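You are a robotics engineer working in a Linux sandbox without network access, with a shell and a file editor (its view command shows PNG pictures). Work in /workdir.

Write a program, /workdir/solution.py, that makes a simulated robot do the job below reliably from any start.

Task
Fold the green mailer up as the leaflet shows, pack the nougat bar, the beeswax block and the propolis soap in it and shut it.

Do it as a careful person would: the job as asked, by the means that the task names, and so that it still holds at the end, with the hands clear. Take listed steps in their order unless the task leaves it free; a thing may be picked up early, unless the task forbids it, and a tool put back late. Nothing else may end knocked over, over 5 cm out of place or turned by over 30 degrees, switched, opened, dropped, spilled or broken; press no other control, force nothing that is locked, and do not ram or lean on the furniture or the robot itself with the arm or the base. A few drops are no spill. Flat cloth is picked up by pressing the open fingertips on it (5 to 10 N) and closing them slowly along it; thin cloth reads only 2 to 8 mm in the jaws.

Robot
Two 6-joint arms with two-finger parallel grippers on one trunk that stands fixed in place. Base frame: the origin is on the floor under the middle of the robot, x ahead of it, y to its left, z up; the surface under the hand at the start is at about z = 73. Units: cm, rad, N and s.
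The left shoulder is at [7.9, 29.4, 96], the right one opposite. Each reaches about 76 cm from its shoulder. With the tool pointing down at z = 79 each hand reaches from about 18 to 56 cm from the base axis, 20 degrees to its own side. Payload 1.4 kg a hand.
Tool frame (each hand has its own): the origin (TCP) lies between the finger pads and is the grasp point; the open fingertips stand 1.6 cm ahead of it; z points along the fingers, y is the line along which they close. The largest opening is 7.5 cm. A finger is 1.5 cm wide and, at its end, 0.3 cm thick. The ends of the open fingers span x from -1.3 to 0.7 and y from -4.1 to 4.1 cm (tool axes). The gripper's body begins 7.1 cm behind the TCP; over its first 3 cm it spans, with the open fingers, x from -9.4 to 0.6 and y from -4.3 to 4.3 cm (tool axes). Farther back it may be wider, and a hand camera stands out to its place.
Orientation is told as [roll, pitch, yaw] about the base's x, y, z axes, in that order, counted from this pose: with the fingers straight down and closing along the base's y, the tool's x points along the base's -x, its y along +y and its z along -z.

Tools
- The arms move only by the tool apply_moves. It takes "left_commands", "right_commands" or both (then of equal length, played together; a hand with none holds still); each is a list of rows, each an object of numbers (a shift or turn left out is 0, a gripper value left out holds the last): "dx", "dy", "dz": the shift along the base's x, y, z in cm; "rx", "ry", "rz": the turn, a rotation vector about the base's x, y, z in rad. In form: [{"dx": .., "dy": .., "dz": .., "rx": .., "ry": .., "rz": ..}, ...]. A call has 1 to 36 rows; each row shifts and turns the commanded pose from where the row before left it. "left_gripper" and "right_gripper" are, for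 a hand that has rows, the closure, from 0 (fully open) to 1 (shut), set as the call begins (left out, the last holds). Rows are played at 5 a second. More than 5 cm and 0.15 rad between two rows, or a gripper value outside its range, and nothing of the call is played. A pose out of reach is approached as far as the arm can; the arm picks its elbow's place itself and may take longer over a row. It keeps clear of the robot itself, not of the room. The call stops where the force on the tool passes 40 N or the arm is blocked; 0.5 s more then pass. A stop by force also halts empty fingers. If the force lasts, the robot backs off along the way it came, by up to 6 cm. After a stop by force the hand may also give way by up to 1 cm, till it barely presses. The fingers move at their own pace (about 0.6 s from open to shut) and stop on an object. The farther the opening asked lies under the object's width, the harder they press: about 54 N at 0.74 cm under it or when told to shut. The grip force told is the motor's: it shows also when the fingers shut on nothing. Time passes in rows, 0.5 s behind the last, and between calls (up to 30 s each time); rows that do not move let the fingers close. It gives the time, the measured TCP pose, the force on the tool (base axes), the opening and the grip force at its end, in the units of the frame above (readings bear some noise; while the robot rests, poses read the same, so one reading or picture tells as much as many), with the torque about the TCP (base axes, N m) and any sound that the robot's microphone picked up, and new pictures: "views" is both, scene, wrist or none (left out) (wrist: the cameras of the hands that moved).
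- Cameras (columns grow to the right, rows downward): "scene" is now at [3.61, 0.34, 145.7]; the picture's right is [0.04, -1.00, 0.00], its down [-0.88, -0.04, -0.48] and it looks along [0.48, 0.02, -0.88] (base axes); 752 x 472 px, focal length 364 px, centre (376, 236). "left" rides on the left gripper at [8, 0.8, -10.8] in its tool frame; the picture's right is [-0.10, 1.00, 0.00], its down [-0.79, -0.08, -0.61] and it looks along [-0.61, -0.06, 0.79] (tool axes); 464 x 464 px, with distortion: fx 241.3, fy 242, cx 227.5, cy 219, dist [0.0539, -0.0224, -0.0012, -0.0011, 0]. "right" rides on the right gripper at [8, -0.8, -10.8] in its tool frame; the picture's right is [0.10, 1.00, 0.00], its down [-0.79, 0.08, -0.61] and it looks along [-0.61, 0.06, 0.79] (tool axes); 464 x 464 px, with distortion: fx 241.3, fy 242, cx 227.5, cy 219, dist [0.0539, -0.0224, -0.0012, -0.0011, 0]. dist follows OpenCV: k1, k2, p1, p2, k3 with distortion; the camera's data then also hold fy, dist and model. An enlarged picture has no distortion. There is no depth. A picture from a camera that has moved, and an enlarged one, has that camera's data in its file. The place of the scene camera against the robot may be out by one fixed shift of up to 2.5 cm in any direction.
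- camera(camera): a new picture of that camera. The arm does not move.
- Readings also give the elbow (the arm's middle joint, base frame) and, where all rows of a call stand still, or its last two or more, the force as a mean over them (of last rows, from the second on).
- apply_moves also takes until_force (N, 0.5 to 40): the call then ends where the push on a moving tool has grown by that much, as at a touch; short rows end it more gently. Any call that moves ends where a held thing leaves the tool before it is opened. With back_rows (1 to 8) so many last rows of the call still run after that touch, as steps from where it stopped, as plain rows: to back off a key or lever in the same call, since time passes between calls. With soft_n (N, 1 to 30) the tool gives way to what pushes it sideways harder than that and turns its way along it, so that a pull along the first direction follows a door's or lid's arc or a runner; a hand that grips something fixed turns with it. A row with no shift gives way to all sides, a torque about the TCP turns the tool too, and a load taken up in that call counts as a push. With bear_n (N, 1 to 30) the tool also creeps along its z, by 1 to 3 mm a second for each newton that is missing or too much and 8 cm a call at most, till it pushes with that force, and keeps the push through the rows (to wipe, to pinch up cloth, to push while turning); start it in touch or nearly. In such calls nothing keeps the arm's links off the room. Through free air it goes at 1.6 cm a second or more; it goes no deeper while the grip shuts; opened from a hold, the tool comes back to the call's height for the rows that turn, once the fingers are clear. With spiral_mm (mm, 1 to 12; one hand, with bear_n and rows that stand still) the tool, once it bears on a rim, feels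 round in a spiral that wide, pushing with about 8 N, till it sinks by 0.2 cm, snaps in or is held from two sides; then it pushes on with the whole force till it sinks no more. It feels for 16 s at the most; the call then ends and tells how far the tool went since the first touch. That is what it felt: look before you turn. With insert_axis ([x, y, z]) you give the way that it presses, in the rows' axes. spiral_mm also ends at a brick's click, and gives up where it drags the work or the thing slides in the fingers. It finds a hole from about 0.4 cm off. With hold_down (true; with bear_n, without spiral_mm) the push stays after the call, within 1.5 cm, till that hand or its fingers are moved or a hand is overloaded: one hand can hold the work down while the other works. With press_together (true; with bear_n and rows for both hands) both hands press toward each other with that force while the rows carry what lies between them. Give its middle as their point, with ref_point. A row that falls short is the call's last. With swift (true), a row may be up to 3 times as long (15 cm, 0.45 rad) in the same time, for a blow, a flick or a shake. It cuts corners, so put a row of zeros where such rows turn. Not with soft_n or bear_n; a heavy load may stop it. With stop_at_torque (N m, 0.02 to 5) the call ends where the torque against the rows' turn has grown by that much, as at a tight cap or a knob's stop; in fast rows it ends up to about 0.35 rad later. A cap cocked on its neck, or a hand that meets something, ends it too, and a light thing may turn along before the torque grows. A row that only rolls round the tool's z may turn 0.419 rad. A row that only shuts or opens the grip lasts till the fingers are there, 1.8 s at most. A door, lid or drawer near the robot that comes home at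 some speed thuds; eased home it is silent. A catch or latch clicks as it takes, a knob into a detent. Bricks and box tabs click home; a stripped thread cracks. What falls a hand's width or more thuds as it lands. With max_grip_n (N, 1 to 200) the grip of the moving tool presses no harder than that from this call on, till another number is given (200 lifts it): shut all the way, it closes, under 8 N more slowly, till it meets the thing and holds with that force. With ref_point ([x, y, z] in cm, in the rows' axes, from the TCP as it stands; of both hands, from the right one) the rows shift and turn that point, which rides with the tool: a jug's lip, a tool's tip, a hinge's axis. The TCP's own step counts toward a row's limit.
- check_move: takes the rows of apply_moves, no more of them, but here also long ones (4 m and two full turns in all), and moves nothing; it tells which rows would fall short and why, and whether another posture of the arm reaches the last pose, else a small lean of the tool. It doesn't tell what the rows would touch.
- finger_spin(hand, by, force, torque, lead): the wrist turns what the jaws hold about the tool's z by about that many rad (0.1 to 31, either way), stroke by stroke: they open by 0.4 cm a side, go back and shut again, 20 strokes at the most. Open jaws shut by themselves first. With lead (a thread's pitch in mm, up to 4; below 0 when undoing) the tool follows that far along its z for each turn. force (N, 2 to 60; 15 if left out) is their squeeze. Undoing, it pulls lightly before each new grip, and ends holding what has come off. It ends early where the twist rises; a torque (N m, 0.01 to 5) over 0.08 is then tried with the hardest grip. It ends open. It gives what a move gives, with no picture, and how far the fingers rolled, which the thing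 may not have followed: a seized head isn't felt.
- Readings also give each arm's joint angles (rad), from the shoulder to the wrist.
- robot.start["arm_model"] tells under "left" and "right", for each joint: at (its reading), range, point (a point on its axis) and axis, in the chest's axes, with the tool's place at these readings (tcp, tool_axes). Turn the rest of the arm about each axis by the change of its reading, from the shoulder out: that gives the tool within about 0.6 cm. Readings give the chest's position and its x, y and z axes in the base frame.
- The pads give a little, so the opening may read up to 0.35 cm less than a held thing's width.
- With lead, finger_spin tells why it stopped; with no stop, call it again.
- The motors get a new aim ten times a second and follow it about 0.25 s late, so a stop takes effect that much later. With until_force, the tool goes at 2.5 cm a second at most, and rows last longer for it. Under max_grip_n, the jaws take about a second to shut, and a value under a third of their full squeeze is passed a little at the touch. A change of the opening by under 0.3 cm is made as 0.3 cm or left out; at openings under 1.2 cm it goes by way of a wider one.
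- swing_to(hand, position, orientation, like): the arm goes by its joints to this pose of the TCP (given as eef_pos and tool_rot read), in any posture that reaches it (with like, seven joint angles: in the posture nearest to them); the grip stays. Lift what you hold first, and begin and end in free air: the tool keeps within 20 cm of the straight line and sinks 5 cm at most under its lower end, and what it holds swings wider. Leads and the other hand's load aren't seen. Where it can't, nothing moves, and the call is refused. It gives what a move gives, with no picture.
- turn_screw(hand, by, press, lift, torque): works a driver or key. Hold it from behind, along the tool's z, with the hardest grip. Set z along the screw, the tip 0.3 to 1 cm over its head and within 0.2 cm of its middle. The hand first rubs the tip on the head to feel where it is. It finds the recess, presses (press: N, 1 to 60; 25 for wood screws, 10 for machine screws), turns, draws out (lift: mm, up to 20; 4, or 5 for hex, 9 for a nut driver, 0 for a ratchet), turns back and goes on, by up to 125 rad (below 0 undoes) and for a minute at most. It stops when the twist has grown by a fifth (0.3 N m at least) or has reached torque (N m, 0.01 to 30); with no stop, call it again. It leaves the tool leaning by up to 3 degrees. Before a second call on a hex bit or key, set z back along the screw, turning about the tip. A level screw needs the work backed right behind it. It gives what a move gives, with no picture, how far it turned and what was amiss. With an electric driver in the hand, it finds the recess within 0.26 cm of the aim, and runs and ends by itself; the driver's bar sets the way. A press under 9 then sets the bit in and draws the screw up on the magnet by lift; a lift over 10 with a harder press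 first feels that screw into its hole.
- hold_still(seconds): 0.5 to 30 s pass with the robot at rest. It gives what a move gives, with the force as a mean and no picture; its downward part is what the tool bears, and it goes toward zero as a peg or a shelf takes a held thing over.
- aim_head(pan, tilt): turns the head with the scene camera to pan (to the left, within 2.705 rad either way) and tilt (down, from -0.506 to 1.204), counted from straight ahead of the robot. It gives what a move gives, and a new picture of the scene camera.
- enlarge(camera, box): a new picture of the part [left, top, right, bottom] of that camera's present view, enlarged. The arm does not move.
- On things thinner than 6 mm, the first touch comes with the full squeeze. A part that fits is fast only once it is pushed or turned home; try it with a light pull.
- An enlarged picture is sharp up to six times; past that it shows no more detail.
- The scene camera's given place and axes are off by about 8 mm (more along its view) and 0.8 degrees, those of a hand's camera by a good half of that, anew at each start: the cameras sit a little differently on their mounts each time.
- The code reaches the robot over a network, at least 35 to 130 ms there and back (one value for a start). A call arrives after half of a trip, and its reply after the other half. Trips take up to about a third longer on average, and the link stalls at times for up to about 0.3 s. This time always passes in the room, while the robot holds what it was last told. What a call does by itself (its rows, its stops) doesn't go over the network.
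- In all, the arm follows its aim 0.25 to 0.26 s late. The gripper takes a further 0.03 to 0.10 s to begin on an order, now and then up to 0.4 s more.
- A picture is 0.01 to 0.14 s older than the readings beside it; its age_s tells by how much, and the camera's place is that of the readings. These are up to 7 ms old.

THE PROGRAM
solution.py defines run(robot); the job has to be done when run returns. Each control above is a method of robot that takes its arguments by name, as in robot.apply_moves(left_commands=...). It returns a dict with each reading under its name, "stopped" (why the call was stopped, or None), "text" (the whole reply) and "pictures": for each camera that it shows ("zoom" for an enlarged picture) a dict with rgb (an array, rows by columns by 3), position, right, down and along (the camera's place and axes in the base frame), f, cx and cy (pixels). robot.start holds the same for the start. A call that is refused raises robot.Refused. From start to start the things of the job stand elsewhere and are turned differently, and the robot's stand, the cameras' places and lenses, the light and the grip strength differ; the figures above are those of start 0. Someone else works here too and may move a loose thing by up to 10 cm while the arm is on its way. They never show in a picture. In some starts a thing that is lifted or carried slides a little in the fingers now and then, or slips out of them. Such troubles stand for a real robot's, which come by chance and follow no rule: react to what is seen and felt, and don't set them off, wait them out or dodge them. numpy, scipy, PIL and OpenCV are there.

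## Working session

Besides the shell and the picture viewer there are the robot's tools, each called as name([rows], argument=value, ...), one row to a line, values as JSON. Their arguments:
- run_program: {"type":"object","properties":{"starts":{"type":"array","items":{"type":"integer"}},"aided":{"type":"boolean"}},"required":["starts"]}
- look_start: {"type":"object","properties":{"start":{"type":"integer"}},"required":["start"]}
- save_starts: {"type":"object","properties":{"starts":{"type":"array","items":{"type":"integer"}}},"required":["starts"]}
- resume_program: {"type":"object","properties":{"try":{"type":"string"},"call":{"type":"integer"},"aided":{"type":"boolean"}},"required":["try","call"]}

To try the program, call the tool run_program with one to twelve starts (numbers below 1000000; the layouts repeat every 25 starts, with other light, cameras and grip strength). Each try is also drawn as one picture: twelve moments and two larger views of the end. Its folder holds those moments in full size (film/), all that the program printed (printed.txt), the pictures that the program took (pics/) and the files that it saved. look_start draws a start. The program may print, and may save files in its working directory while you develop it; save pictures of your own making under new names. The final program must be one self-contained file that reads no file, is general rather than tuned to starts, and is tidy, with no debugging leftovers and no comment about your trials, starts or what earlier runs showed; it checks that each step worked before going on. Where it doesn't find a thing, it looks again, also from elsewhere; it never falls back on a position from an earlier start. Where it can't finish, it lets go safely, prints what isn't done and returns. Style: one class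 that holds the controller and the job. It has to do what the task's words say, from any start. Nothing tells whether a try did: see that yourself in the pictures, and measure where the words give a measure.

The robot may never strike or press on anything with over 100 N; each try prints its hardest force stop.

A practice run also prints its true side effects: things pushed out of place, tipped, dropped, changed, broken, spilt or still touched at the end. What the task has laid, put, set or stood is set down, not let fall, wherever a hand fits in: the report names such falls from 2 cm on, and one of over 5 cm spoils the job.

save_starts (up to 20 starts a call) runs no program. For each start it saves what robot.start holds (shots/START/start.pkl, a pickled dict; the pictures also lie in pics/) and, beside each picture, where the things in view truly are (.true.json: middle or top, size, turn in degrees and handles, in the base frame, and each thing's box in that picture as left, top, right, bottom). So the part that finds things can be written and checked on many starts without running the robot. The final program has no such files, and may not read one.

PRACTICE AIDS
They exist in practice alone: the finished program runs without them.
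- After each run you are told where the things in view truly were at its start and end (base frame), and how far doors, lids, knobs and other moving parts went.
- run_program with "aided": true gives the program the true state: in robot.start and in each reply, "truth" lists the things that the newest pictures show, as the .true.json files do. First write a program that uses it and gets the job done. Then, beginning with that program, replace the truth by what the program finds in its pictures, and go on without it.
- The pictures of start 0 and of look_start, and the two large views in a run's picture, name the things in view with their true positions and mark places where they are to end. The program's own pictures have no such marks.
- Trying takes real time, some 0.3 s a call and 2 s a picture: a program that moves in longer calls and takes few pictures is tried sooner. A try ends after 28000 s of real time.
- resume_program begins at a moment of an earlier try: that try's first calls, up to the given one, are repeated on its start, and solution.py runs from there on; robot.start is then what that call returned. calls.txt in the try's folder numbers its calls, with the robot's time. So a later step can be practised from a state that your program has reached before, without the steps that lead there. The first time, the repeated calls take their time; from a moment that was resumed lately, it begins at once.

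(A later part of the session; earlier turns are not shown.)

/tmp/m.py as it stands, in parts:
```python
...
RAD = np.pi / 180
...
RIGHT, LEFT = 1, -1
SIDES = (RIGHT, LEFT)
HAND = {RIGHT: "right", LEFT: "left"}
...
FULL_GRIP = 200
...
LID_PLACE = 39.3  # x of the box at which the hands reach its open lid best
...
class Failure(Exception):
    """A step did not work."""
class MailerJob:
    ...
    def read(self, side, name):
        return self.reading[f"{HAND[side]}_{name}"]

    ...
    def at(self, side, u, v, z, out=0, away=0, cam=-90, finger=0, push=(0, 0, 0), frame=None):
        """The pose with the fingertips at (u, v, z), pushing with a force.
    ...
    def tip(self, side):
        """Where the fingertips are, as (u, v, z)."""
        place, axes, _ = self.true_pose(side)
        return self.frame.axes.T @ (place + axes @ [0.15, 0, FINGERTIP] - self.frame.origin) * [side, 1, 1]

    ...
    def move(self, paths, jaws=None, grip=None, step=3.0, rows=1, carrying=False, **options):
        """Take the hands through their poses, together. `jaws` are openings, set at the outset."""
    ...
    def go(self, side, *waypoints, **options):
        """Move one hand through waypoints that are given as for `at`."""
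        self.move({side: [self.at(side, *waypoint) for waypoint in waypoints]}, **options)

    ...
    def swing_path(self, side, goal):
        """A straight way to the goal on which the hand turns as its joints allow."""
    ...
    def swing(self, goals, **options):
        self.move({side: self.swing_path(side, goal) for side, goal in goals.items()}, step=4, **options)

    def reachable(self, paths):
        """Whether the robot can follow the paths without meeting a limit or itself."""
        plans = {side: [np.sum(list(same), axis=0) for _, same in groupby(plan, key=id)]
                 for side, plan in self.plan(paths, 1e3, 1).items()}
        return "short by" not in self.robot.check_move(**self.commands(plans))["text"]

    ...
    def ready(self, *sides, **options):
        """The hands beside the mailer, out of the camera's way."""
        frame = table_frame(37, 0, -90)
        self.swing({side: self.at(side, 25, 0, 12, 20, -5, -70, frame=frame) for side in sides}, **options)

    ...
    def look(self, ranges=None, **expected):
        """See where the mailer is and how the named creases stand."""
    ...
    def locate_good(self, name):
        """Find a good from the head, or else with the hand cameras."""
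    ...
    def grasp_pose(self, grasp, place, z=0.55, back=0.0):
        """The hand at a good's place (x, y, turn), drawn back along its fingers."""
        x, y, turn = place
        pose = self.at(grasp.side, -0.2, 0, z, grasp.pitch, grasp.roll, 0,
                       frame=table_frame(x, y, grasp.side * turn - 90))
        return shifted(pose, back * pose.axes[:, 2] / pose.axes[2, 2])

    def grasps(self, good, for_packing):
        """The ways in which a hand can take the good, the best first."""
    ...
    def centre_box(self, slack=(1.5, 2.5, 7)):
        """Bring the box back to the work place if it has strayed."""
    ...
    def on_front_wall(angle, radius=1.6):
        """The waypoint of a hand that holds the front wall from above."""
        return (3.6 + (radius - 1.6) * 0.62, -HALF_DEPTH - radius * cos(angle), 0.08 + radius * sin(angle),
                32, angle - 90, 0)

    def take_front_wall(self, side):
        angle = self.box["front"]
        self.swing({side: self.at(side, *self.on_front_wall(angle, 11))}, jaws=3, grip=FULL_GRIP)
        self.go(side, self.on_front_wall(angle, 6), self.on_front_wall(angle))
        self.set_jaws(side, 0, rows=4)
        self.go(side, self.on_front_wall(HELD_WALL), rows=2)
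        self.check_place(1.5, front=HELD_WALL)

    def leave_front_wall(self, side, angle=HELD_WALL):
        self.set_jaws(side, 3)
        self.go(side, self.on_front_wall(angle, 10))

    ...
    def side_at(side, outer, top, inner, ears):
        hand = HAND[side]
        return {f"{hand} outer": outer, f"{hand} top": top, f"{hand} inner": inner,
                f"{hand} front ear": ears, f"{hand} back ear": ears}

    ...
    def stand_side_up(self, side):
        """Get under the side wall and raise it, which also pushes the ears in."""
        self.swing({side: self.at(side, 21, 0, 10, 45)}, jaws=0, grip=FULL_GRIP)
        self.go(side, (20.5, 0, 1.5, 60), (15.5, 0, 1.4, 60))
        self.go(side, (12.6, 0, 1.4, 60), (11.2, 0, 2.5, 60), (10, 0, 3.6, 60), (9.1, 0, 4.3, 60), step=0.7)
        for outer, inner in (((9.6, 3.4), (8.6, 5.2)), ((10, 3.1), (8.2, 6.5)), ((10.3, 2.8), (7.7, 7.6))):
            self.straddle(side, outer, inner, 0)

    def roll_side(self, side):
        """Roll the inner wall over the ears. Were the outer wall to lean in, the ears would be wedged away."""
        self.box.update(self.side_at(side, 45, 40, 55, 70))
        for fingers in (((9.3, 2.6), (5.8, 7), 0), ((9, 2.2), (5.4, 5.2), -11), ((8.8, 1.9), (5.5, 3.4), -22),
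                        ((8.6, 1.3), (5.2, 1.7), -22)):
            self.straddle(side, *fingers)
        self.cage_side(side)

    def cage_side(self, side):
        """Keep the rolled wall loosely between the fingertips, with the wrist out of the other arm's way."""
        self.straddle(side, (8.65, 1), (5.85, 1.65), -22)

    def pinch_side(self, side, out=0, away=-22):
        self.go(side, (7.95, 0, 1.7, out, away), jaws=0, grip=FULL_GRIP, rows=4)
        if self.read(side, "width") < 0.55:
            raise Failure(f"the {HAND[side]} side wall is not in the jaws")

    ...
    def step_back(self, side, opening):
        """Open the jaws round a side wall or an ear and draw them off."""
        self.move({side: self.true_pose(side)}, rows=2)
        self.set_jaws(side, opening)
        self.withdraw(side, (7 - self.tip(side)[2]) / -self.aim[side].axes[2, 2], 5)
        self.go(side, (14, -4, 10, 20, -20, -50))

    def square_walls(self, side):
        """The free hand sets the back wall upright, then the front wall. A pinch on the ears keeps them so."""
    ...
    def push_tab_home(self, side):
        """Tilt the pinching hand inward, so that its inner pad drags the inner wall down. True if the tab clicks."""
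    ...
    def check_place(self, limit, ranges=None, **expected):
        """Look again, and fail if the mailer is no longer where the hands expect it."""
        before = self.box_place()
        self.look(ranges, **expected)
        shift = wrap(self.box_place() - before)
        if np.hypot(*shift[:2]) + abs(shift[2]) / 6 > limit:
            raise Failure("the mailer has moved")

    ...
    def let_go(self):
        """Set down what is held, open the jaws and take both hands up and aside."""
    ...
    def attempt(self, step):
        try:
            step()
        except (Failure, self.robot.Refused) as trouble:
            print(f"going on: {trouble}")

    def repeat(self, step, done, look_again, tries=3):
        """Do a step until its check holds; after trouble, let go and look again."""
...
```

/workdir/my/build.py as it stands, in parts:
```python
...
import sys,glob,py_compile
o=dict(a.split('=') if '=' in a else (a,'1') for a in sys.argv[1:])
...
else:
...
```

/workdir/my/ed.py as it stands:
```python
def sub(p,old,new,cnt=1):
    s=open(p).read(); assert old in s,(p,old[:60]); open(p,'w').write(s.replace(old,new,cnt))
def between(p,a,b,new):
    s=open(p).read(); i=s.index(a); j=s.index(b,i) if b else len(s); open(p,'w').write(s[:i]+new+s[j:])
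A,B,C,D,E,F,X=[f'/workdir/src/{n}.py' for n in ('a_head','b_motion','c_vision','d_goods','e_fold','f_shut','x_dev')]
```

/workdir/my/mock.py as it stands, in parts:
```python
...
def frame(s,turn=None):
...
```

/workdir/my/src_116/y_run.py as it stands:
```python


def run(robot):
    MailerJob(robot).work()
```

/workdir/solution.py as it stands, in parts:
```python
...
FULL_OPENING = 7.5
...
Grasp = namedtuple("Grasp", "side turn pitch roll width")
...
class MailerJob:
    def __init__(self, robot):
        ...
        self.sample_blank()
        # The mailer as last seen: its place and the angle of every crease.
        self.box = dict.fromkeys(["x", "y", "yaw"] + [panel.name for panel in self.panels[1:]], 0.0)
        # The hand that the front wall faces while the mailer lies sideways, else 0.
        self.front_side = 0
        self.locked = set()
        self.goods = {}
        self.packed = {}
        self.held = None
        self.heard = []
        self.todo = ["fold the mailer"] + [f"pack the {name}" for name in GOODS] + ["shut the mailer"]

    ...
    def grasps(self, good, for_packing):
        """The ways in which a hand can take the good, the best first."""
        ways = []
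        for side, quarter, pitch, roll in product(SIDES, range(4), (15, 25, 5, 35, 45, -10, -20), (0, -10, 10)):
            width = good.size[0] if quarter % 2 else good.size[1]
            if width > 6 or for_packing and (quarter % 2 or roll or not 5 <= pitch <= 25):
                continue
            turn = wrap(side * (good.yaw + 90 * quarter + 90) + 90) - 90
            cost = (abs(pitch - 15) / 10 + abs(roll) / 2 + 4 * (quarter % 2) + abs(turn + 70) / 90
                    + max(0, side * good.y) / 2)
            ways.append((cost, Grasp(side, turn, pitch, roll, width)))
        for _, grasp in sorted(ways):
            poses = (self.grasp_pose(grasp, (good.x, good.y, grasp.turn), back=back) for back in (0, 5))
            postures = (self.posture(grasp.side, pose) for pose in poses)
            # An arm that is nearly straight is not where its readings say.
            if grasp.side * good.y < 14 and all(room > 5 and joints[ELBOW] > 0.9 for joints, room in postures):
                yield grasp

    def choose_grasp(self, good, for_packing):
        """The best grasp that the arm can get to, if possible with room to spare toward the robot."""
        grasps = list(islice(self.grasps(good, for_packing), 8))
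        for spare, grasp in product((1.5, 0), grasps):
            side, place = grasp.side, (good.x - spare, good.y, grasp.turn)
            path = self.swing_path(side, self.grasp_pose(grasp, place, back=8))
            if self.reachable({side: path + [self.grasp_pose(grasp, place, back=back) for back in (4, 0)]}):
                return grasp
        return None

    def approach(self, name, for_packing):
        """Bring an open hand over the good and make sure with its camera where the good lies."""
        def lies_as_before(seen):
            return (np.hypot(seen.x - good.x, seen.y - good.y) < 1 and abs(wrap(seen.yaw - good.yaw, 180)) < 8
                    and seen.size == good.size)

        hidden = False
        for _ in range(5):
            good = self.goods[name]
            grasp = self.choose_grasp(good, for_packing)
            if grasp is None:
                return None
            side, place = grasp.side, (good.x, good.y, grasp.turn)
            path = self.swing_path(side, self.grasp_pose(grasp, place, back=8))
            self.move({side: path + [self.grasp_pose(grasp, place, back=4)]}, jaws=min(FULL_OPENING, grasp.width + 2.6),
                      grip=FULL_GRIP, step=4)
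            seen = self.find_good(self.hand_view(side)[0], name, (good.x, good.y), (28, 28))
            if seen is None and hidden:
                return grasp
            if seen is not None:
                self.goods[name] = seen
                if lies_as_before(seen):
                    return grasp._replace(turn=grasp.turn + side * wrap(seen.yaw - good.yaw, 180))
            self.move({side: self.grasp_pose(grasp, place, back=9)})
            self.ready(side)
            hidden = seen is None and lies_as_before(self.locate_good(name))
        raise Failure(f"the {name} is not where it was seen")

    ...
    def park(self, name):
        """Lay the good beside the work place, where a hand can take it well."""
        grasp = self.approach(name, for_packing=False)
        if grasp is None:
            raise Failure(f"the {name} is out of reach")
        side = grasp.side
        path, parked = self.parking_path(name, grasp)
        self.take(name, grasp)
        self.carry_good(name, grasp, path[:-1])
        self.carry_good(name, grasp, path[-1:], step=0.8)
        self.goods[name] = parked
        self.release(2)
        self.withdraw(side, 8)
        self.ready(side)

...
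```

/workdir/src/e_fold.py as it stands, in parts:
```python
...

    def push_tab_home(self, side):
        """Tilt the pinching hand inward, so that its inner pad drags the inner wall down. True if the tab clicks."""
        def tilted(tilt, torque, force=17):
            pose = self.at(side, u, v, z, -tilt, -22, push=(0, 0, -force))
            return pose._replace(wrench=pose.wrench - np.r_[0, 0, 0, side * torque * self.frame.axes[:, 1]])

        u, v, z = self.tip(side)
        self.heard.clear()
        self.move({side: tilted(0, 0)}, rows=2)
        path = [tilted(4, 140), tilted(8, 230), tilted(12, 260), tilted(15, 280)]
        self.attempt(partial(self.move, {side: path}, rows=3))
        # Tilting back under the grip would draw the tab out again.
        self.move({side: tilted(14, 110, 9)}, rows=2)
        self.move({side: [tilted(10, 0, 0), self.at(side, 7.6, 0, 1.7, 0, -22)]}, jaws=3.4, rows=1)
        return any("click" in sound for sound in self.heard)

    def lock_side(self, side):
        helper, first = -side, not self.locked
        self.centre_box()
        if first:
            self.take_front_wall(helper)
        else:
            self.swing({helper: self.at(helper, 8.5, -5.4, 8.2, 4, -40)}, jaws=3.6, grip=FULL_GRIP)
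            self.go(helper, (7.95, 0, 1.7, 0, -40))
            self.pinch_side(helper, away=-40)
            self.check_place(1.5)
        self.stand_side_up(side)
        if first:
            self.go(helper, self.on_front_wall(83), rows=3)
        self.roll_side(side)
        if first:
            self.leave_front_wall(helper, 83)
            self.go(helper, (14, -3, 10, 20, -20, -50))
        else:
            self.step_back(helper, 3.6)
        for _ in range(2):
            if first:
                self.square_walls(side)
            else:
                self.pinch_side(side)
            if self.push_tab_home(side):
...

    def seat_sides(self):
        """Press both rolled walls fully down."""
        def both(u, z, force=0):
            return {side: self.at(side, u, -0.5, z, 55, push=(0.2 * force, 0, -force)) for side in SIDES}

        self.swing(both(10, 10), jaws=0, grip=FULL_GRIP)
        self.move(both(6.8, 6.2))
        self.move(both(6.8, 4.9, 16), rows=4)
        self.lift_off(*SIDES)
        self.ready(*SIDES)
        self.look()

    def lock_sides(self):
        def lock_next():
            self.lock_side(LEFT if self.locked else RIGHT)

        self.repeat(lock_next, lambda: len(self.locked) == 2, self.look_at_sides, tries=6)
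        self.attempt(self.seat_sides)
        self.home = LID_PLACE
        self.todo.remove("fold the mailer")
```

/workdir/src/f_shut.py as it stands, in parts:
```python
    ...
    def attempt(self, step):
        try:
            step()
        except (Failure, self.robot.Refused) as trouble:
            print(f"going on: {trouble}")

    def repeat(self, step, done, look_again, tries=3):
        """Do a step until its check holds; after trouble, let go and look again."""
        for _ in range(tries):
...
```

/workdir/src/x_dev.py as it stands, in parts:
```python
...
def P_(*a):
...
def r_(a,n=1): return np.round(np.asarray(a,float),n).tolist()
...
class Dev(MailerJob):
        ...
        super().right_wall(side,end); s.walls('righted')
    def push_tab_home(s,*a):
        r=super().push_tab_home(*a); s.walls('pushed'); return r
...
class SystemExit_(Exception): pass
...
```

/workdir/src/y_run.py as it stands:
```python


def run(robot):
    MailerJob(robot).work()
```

```bash
cd /workdir && python - <<'E'
import os; os.chdir('/workdir'); exec(open('my/ed.py').read())
s=open(E).read(); a=s.index('    def push_tab_home'); b=s.index('    def seat_sides')
s=s[:a]+'''    def push_tab_home(self, side):
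        """Tilt the pinching hand inward, so that its inner pad drags the inner wall down."""
        def tilted(tilt, torque, force=17):
            pose = self.at(side, u, v, z, -tilt, -22, push=(0, 0, -force))
            return pose._replace(wrench=pose.wrench - np.r_[0, 0, 0, side * torque * self.frame.axes[:, 1]])

        u, v, z = self.tip(side)
        self.move({side: tilted(0, 0)}, rows=2)
        path = [tilted(4, 140), tilted(8, 230), tilted(12, 260), tilted(15, 280)]
        self.attempt(partial(self.move, {side: path}, rows=3))
        # Tilting back under the grip would draw the tab out again.
        self.move({side: tilted(14, 110, 9)}, rows=2)
        self.move({side: [tilted(10, 0, 0), self.at(side, 7.6, 0, 1.7, 0, -22)]}, jaws=3.4, rows=1)

    def reach_over_side(self, side, away):
        """Put the open jaws round a rolled side wall."""
        self.swing({side: self.at(side, 8.5, 6.5 * np.tan(away * RAD), 8.2, 4, away)}, jaws=3.6, grip=FULL_GRIP)
        self.go(side, (7.95, 0, 1.7, 0, away))

    def roll_up(self, side):
        """Roll a side wall over its ears while the other hand holds the box."""
        helper = -side
        if helper in self.locked:
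            self.reach_over_side(helper, -40)
            self.pinch_side(helper, away=-40)
            self.check_place(1.5)
            self.stand_side_up(side)
            self.roll_side(side)
            self.step_back(helper, 3.6)
        else:
            self.take_front_wall(helper)
            self.stand_side_up(side)
            self.go(helper, self.on_front_wall(83), rows=3)
            self.roll_side(side)
            self.leave_front_wall(helper, 83)
            self.go(helper, (14, -3, 10, 20, -20, -50))

    def stays_rolled(self, side):
        return self.box[f"{HAND[side]} outer"] > 78

    def lock_side(self, side):
        self.centre_box()
        self.heard.clear()
        if self.stays_rolled(side):
            self.reach_over_side(side, -22)
        else:
            self.roll_up(side)
        for _ in range(2):
            if self.locked:
                self.pinch_side(side)
            else:
                self.square_walls(side)
            self.push_tab_home(side)
            if any("click" in sound for sound in self.heard):
                break
            self.cage_side(side)
        else:
            raise Failure(f"the {HAND[side]} side wall did not click")
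        self.locked.add(side)
        self.step_back(side, 6)
        self.ready(*SIDES)
        self.look_at_sides()

    def look_at_sides(self):
        """See which side walls stay locked: these stand upright, and keep the front and the back wall so."""
        for side in self.locked:
            self.box.update(self.side_at(side, 90, 90, 90, 90), front=90, back=90)
        self.look({"front": (50, 95), "back": (50, 95), "lid": (-45, 20),
                   "right outer": (0, 90), "left outer": (0, 90)})
        upright = min(self.box["front"], self.box["back"]) > 78
        self.locked = {side for side in self.locked if upright and self.box[f"{HAND[side]} outer"] > 65}
        for side in SIDES:
            if side in self.locked or self.stays_rolled(side):
                self.box.update(self.side_at(side, 90, 90, 90, 90))
        if self.locked:
            self.box.update(front=90, back=90)

'''+s[b:]
s=s.replace('''            self.lock_side(LEFT if self.locked else RIGHT)

        self.repeat(lock_next, lambda: len(self.locked) == 2, self.look_at_sides, tries=6)
        self.attempt(self.seat_sides)
''','''            self.lock_side(LEFT if RIGHT in self.locked else RIGHT)

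        self.attempt(partial(self.repeat, lock_next, lambda: len(self.locked) == 2, self.look_at_sides, tries=5))
        if not all(map(self.stays_rolled, SIDES)):
            raise Failure("the side walls do not stay up")
        self.heard.clear()
        self.attempt(self.seat_sides)
''').replace('''        self.heard.clear()
        self.attempt(self.seat_sides)
        self.home = LID_PLACE
        self.todo.remove("fold the mailer")''','''        self.attempt(self.seat_sides)
        self.home = LID_PLACE
        if len(self.locked) == 2:
            self.todo.remove("fold the mailer")''')
open(E,'w').write(s)
sub(F,'''        except (Failure, self.robot.Refused) as trouble:
            print(f"stopped: {trouble}; not done: {', '.join(self.todo)}")
            self.let_go()''','''        except (Failure, self.robot.Refused) as trouble:
            print(f"stopped: {trouble}")
            self.let_go()
        if self.todo:
            print(f"not done: {', '.join(self.todo)}")''')
E
cat > my/exp.py <<'E'
import re
def clear_table(s):
    s.ready(*SIDES); good=s.locate_good('beeswax block'); o=[]
    for k,g in enumerate(islice(s.grasps(good,False),70)):
        res=''
        for spare in (0,1.5,3,5):
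            place=(good.x-spare,good.y,g.turn); path=s.swing_path(g.side,s.grasp_pose(g,place,back=8))
            if not s.reachable({g.side:path+[s.grasp_pose(g,place,back=b) for b in (4,0)]}): break
            res=spare
        p=s.grasp_pose(g,(good.x,good.y,g.turn)); w=p.place-15*p.axes[:,2]-4.4*p.axes[:,0]
        P_(k,g.side,round(g.turn),g.pitch,g.roll,'w',r_(w[:2],0),'cam',r_((p.place+p.axes@[8,0,-10.8])[:2],0),'ok',res)
    raise SystemExit_()
Dev.clear_table=clear_table
E
python my/build.py from=163_start324:clear_table exp
```

```text
resume 163_start324 call 27
```

resume_program(try="163_start324", call=27)

```text
start 324: the program ran to its end; ended at 37 s after 91 calls; force stops 0; side effects: none; picture: runs/164_start324/film.png
truly, at the start (base frame, cm): green mailer middle [33.4, -1.7, 73.1], turned -111.0 degrees; nougat bar middle [32.3, 23.6, 73.8], turned -120.0 degrees; green mailer inside top [33.7, -1.9, 73.3], turned -111.0 degrees; beeswax block middle [20.9, 15.3, 73.8], turned -113.0 degrees; propolis soap middle [30.1, -31.7, 73.9], turned -99.0 degrees; green mailer left inner wall middle [39.1, 13.4, 73.1], turned to 0.0 degrees (shut 90.0, open 0.0); green mailer left wall top middle [38.2, 10.9, 73.1], turned to -0.0 degrees (shut 90.0, open 0.0); green mailer left outer wall middle [37.2, 8.3, 73.1], turned to -0.0 degrees (shut 90.0, open 0.0); green mailer left front ear middle [30.5, 10.1, 73.1], turned to -0.0 degrees (shut 90.0, open 0.0); green mailer right front ear middle [23.3, -8.5, 73.1], turned to -0.0 degrees (shut 90.0, open 0.0); green mailer right outer wall middle [29.5, -11.7, 73.1], turned to -0.0 degrees (shut 90.0, open 0.0); green mailer left back ear middle [43.4, 5.1, 73.1], turned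 to 0.0 degrees (shut 90.0, open 0.0); green mailer right wall top middle [28.5, -14.3, 73.1], turned to -0.0 degrees (shut 90.0, open 0.0); green mailer right inner wall middle [27.6, -16.8, 73.1], turned to 0.0 degrees (shut 90.0, open 0.0); green mailer front wall middle [26.8, 0.8, 73.1], turned to 0.0 degrees (shut 90.0, open 0.0); green mailer right back ear middle [36.2, -13.5, 73.1], turned to 0.0 degrees (shut 90.0, open 0.0)
truly, at the end (base frame, cm): green mailer middle [33.4, -1.7, 73.1], turned -111.0 degrees; nougat bar middle [32.3, 23.6, 73.8], turned -120.0 degrees; green mailer inside top [33.7, -1.9, 73.3], turned -111.0 degrees; beeswax block middle [20.9, 15.3, 73.8], turned -113.0 degrees; propolis soap middle [30.1, -31.7, 73.9], turned -99.0 degrees; green mailer right lid wing middle [43.2, -15.0, 73.1], turned to 0.0 degrees (shut 90.0, open 0.0); green mailer right back ear middle [36.2, -13.5, 73.1], turned to 0.0 degrees (shut 90.0, open 0.0); green mailer left inner wall middle [39.1, 13.4, 73.1], turned to 0.0 degrees (shut 90.0, open 0.0); green mailer right inner wall middle [27.6, -16.8, 73.1], turned to 0.0 degrees (shut 90.0, open 0.0); green mailer right wall top middle [28.5, -14.3, 73.1], turned to -0.0 degrees (shut 90.0, open 0.0); green mailer left wall top middle [38.2, 10.9, 73.1], turned to -0.0 degrees (shut 90.0, open 0.0); green mailer right outer wall middle [29.5, -11.7, 73.1], turned to -0.0 degrees (shut 90.0, open 0.0); green mailer left front ear middle [30.5, 10.1, 73.1], turned to -0.0 degrees (shut 90.0, open 0.0); green mailer left outer wall middle [37.2, 8.3, 73.1], turned to -0.0 degrees (shut 90.0, open 0.0); green mailer lid middle [46.4, -6.7, 73.1], turned to -0.0 degrees (shut 90.0, open 0.0); green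 mailer back wall middle [39.9, -4.2, 73.1], turned to -0.0 degrees (shut 90.0, open 0.0)
truly, parts that move: green mailer left inner wall turns from 90 (shut) to 0 (open) degrees: 0 at the start, 0 to 0 on the way, 0 at the end; green mailer left wall top turns from 90 (shut) to 0 (open) degrees: -0 at the start, -0 to -0 on the way, -0 at the end; green mailer left outer wall turns from 90 (shut) to 0 (open) degrees: -0 at the start, -0 to -0 on the way, -0 at the end; green mailer left front ear turns from 90 (shut) to 0 (open) degrees: -0 at the start, -0 to -0 on the way, -0 at the end; green mailer right front ear turns from 90 (shut) to 0 (open) degrees: -0 at the start, -0 to -0 on the way, -0 at the end; green mailer right outer wall turns from 90 (shut) to 0 (open) degrees: -0 at the start, -0 to -0 on the way, -0 at the end; green mailer left back ear turns from 90 (shut) to 0 (open) degrees: 0 at the start, 0 to 0 on the way, 0 at the end; green mailer right wall top turns from 90 (shut) to 0 (open) degrees: -0 at the start, -0 to -0 on the way, -0 at the end
```

```bash
cd /workdir && tr -d '[]' < runs/164_start324/log.txt | sed 's/\.0//g' | cut -c1-60 | head -64 | paste - - | column -t -s$'\t'
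```

```text
bash: column: command not found
```

```bash
cd /workdir && tr -d '[]' < runs/164_start324/log.txt | sed 's/\.0//g' | cut -c1-60 | head -64 | paste -d'|' - -
```

```text
== clear_table call 27 t 0| G29 locate_good:891 bee 20.8,15,71  None 
0 -1 19 15 0 w 21,15 cam 24,25 ok |1 -1 19 5 0 w 20,12 cam 24,23 ok 
2 -1 19 25 0 w 22,18 cam 25,27 ok |3 -1 -161 5 0 w 22,18 cam 18,7 ok 0
4 -1 19 35 0 w 23,20 cam 25,28 ok 0|5 -1 19 -10 0 w 18,8 cam 23,20 ok 
6 -1 -161 -10 0 w 23,22 cam 19,10 ok 1.5|7 -1 -71 15 0 w 21,15 cam 11,18 ok 
8 -1 19 -20 0 w 18,5 cam 22,18 ok |9 -1 -161 -20 0 w 24,25 cam 20,12 ok 1.5
10 -1 -71 5 0 w 24,14 cam 13,18 ok |11 -1 -71 25 0 w 18,16 cam 9,19 ok 
12 -1 19 15 -10 w 18,16 cam 23,26 ok |13 -1 19 15 10 w 24,14 cam 26,24 ok 0
14 -1 -161 15 -10 w 24,14 cam 19,4 ok 0|15 -1 -71 -10 0 w 28,13 cam 16,17 ok 5
16 -1 19 5 -10 w 17,13 cam 22,24 ok |17 -1 19 5 10 w 23,11 cam 26,23 ok 0
18 -1 19 25 -10 w 19,19 cam 23,27 ok |19 -1 19 25 10 w 25,17 cam 26,26 ok 1.5
20 -1 -161 5 -10 w 25,17 cam 20,6 ok 1.5|21 -1 -161 5 10 w 19,19 cam 16,7 ok 
22 -1 -71 -20 0 w 30,12 cam 18,16 ok 5|23 -1 19 35 -10 w 20,21 cam 24,28 ok 
24 -1 19 35 10 w 25,19 cam 26,27 ok 3|25 -1 19 -10 -10 w 16,9 cam 20,21 ok 
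26 -1 19 -10 10 w 21,7 cam 25,19 ok |27 -1 -161 -10 -10 w 26,21 cam 21,9 ok 3
28 -1 -161 -10 10 w 21,23 cam 17,11 ok |29 -1 19 45 10 w 26,22 cam 26,28 ok 3
30 -1 -71 15 -10 w 20,12 cam 10,17 ok |31 -1 -71 15 10 w 22,18 cam 11,20 ok 
32 -1 19 -20 -10 w 15,6 cam 19,19 ok |33 -1 19 -20 10 w 20,5 cam 24,17 ok 
34 -1 -161 -20 -10 w 26,24 cam 22,11 ok 3|35 -1 -161 -20 10 w 22,25 cam 17,13 ok 0
36 -1 -71 5 -10 w 23,11 cam 12,16 ok |37 -1 -71 5 10 w 25,17 cam 13,20 ok 
38 -1 -71 25 -10 w 17,13 cam 9,18 ok |39 -1 -71 25 10 w 19,19 cam 10,20 ok 
40 -1 -71 35 -10 w 15,14 cam 8,18 ok |41 -1 -71 -10 -10 w 27,10 cam 15,15 ok 3
42 -1 -71 -10 10 w 29,15 cam 17,19 ok 5|43 -1 -71 -20 -10 w 30,9 cam 17,14 ok 5
44 -1 -71 -20 10 w 31,14 cam 19,18 ok 5|END 118 29.2 5
```

```bash
cd /workdir && python - <<'E'
import os; os.chdir('/workdir'); exec(open('my/ed.py').read())
sub(D,'''            cost = (abs(pitch - 15) / 10 + abs(roll) / 2 + 4 * (quarter % 2) + abs(turn + 70) / 90
                    + max(0, side * good.y) / 2)
            ways.append((cost, Grasp(side, turn, pitch, roll, width)))
''','''            grasp = Grasp(side, turn, pitch, roll, width)
            place, axes, _ = self.grasp_pose(grasp, (good.x, good.y, turn))
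            wrist, camera = place[0] + axes[0] @ [-4.4, 0, -15], place[0] + axes[0] @ [8, 0, -10.8]
            crowding = max(0, 27 - wrist) + max(0, 18 - camera)
            cost = (abs(pitch - 15) / 10 + abs(roll) / 2 + 4 * (quarter % 2) + abs(turn + 70) / 90
                    + max(0, side * good.y) / 2 + crowding / 1.5)
            if not any(np.abs(np.subtract(grasp, other)).sum() < 8 for other in self.blocked):
                ways.append((cost, grasp))
''')
sub(D,'''        grasps = list(islice(self.grasps(good, for_packing), 8))
        for spare, grasp in product((1.5, 0), grasps):''','''        grasps = list(islice(self.grasps(good, for_packing), 12))
        for spare, grasp in product((2.5, 1.2, 0), grasps):''')
sub(D,'''            self.move({side: path + [self.grasp_pose(grasp, place, back=4)]}, jaws=min(FULL_OPENING, grasp.width + 2.6),
                      grip=FULL_GRIP, step=4)
''','''            try:
                self.move({side: path + [self.grasp_pose(grasp, place, back=4)]},
                          jaws=min(FULL_OPENING, grasp.width + 2.6), grip=FULL_GRIP, step=4)
            except Failure:
                self.blocked.append(grasp)
                raise
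''')
sub(D,'''        self.goods[name] = parked
''','''        self.goods[name] = parked
        self.blocked.clear()
''')
sub(A,'''        self.held = None
''','''        self.held = None
        self.blocked = []  # Grasps that the arm did not get to.
''')
E
echo > my/exp.py; python my/build.py final >/dev/null; awk 'length>120{print FILENAME":"FNR": "length}' solution.py; python my/build.py
```

```text
(no output)
```

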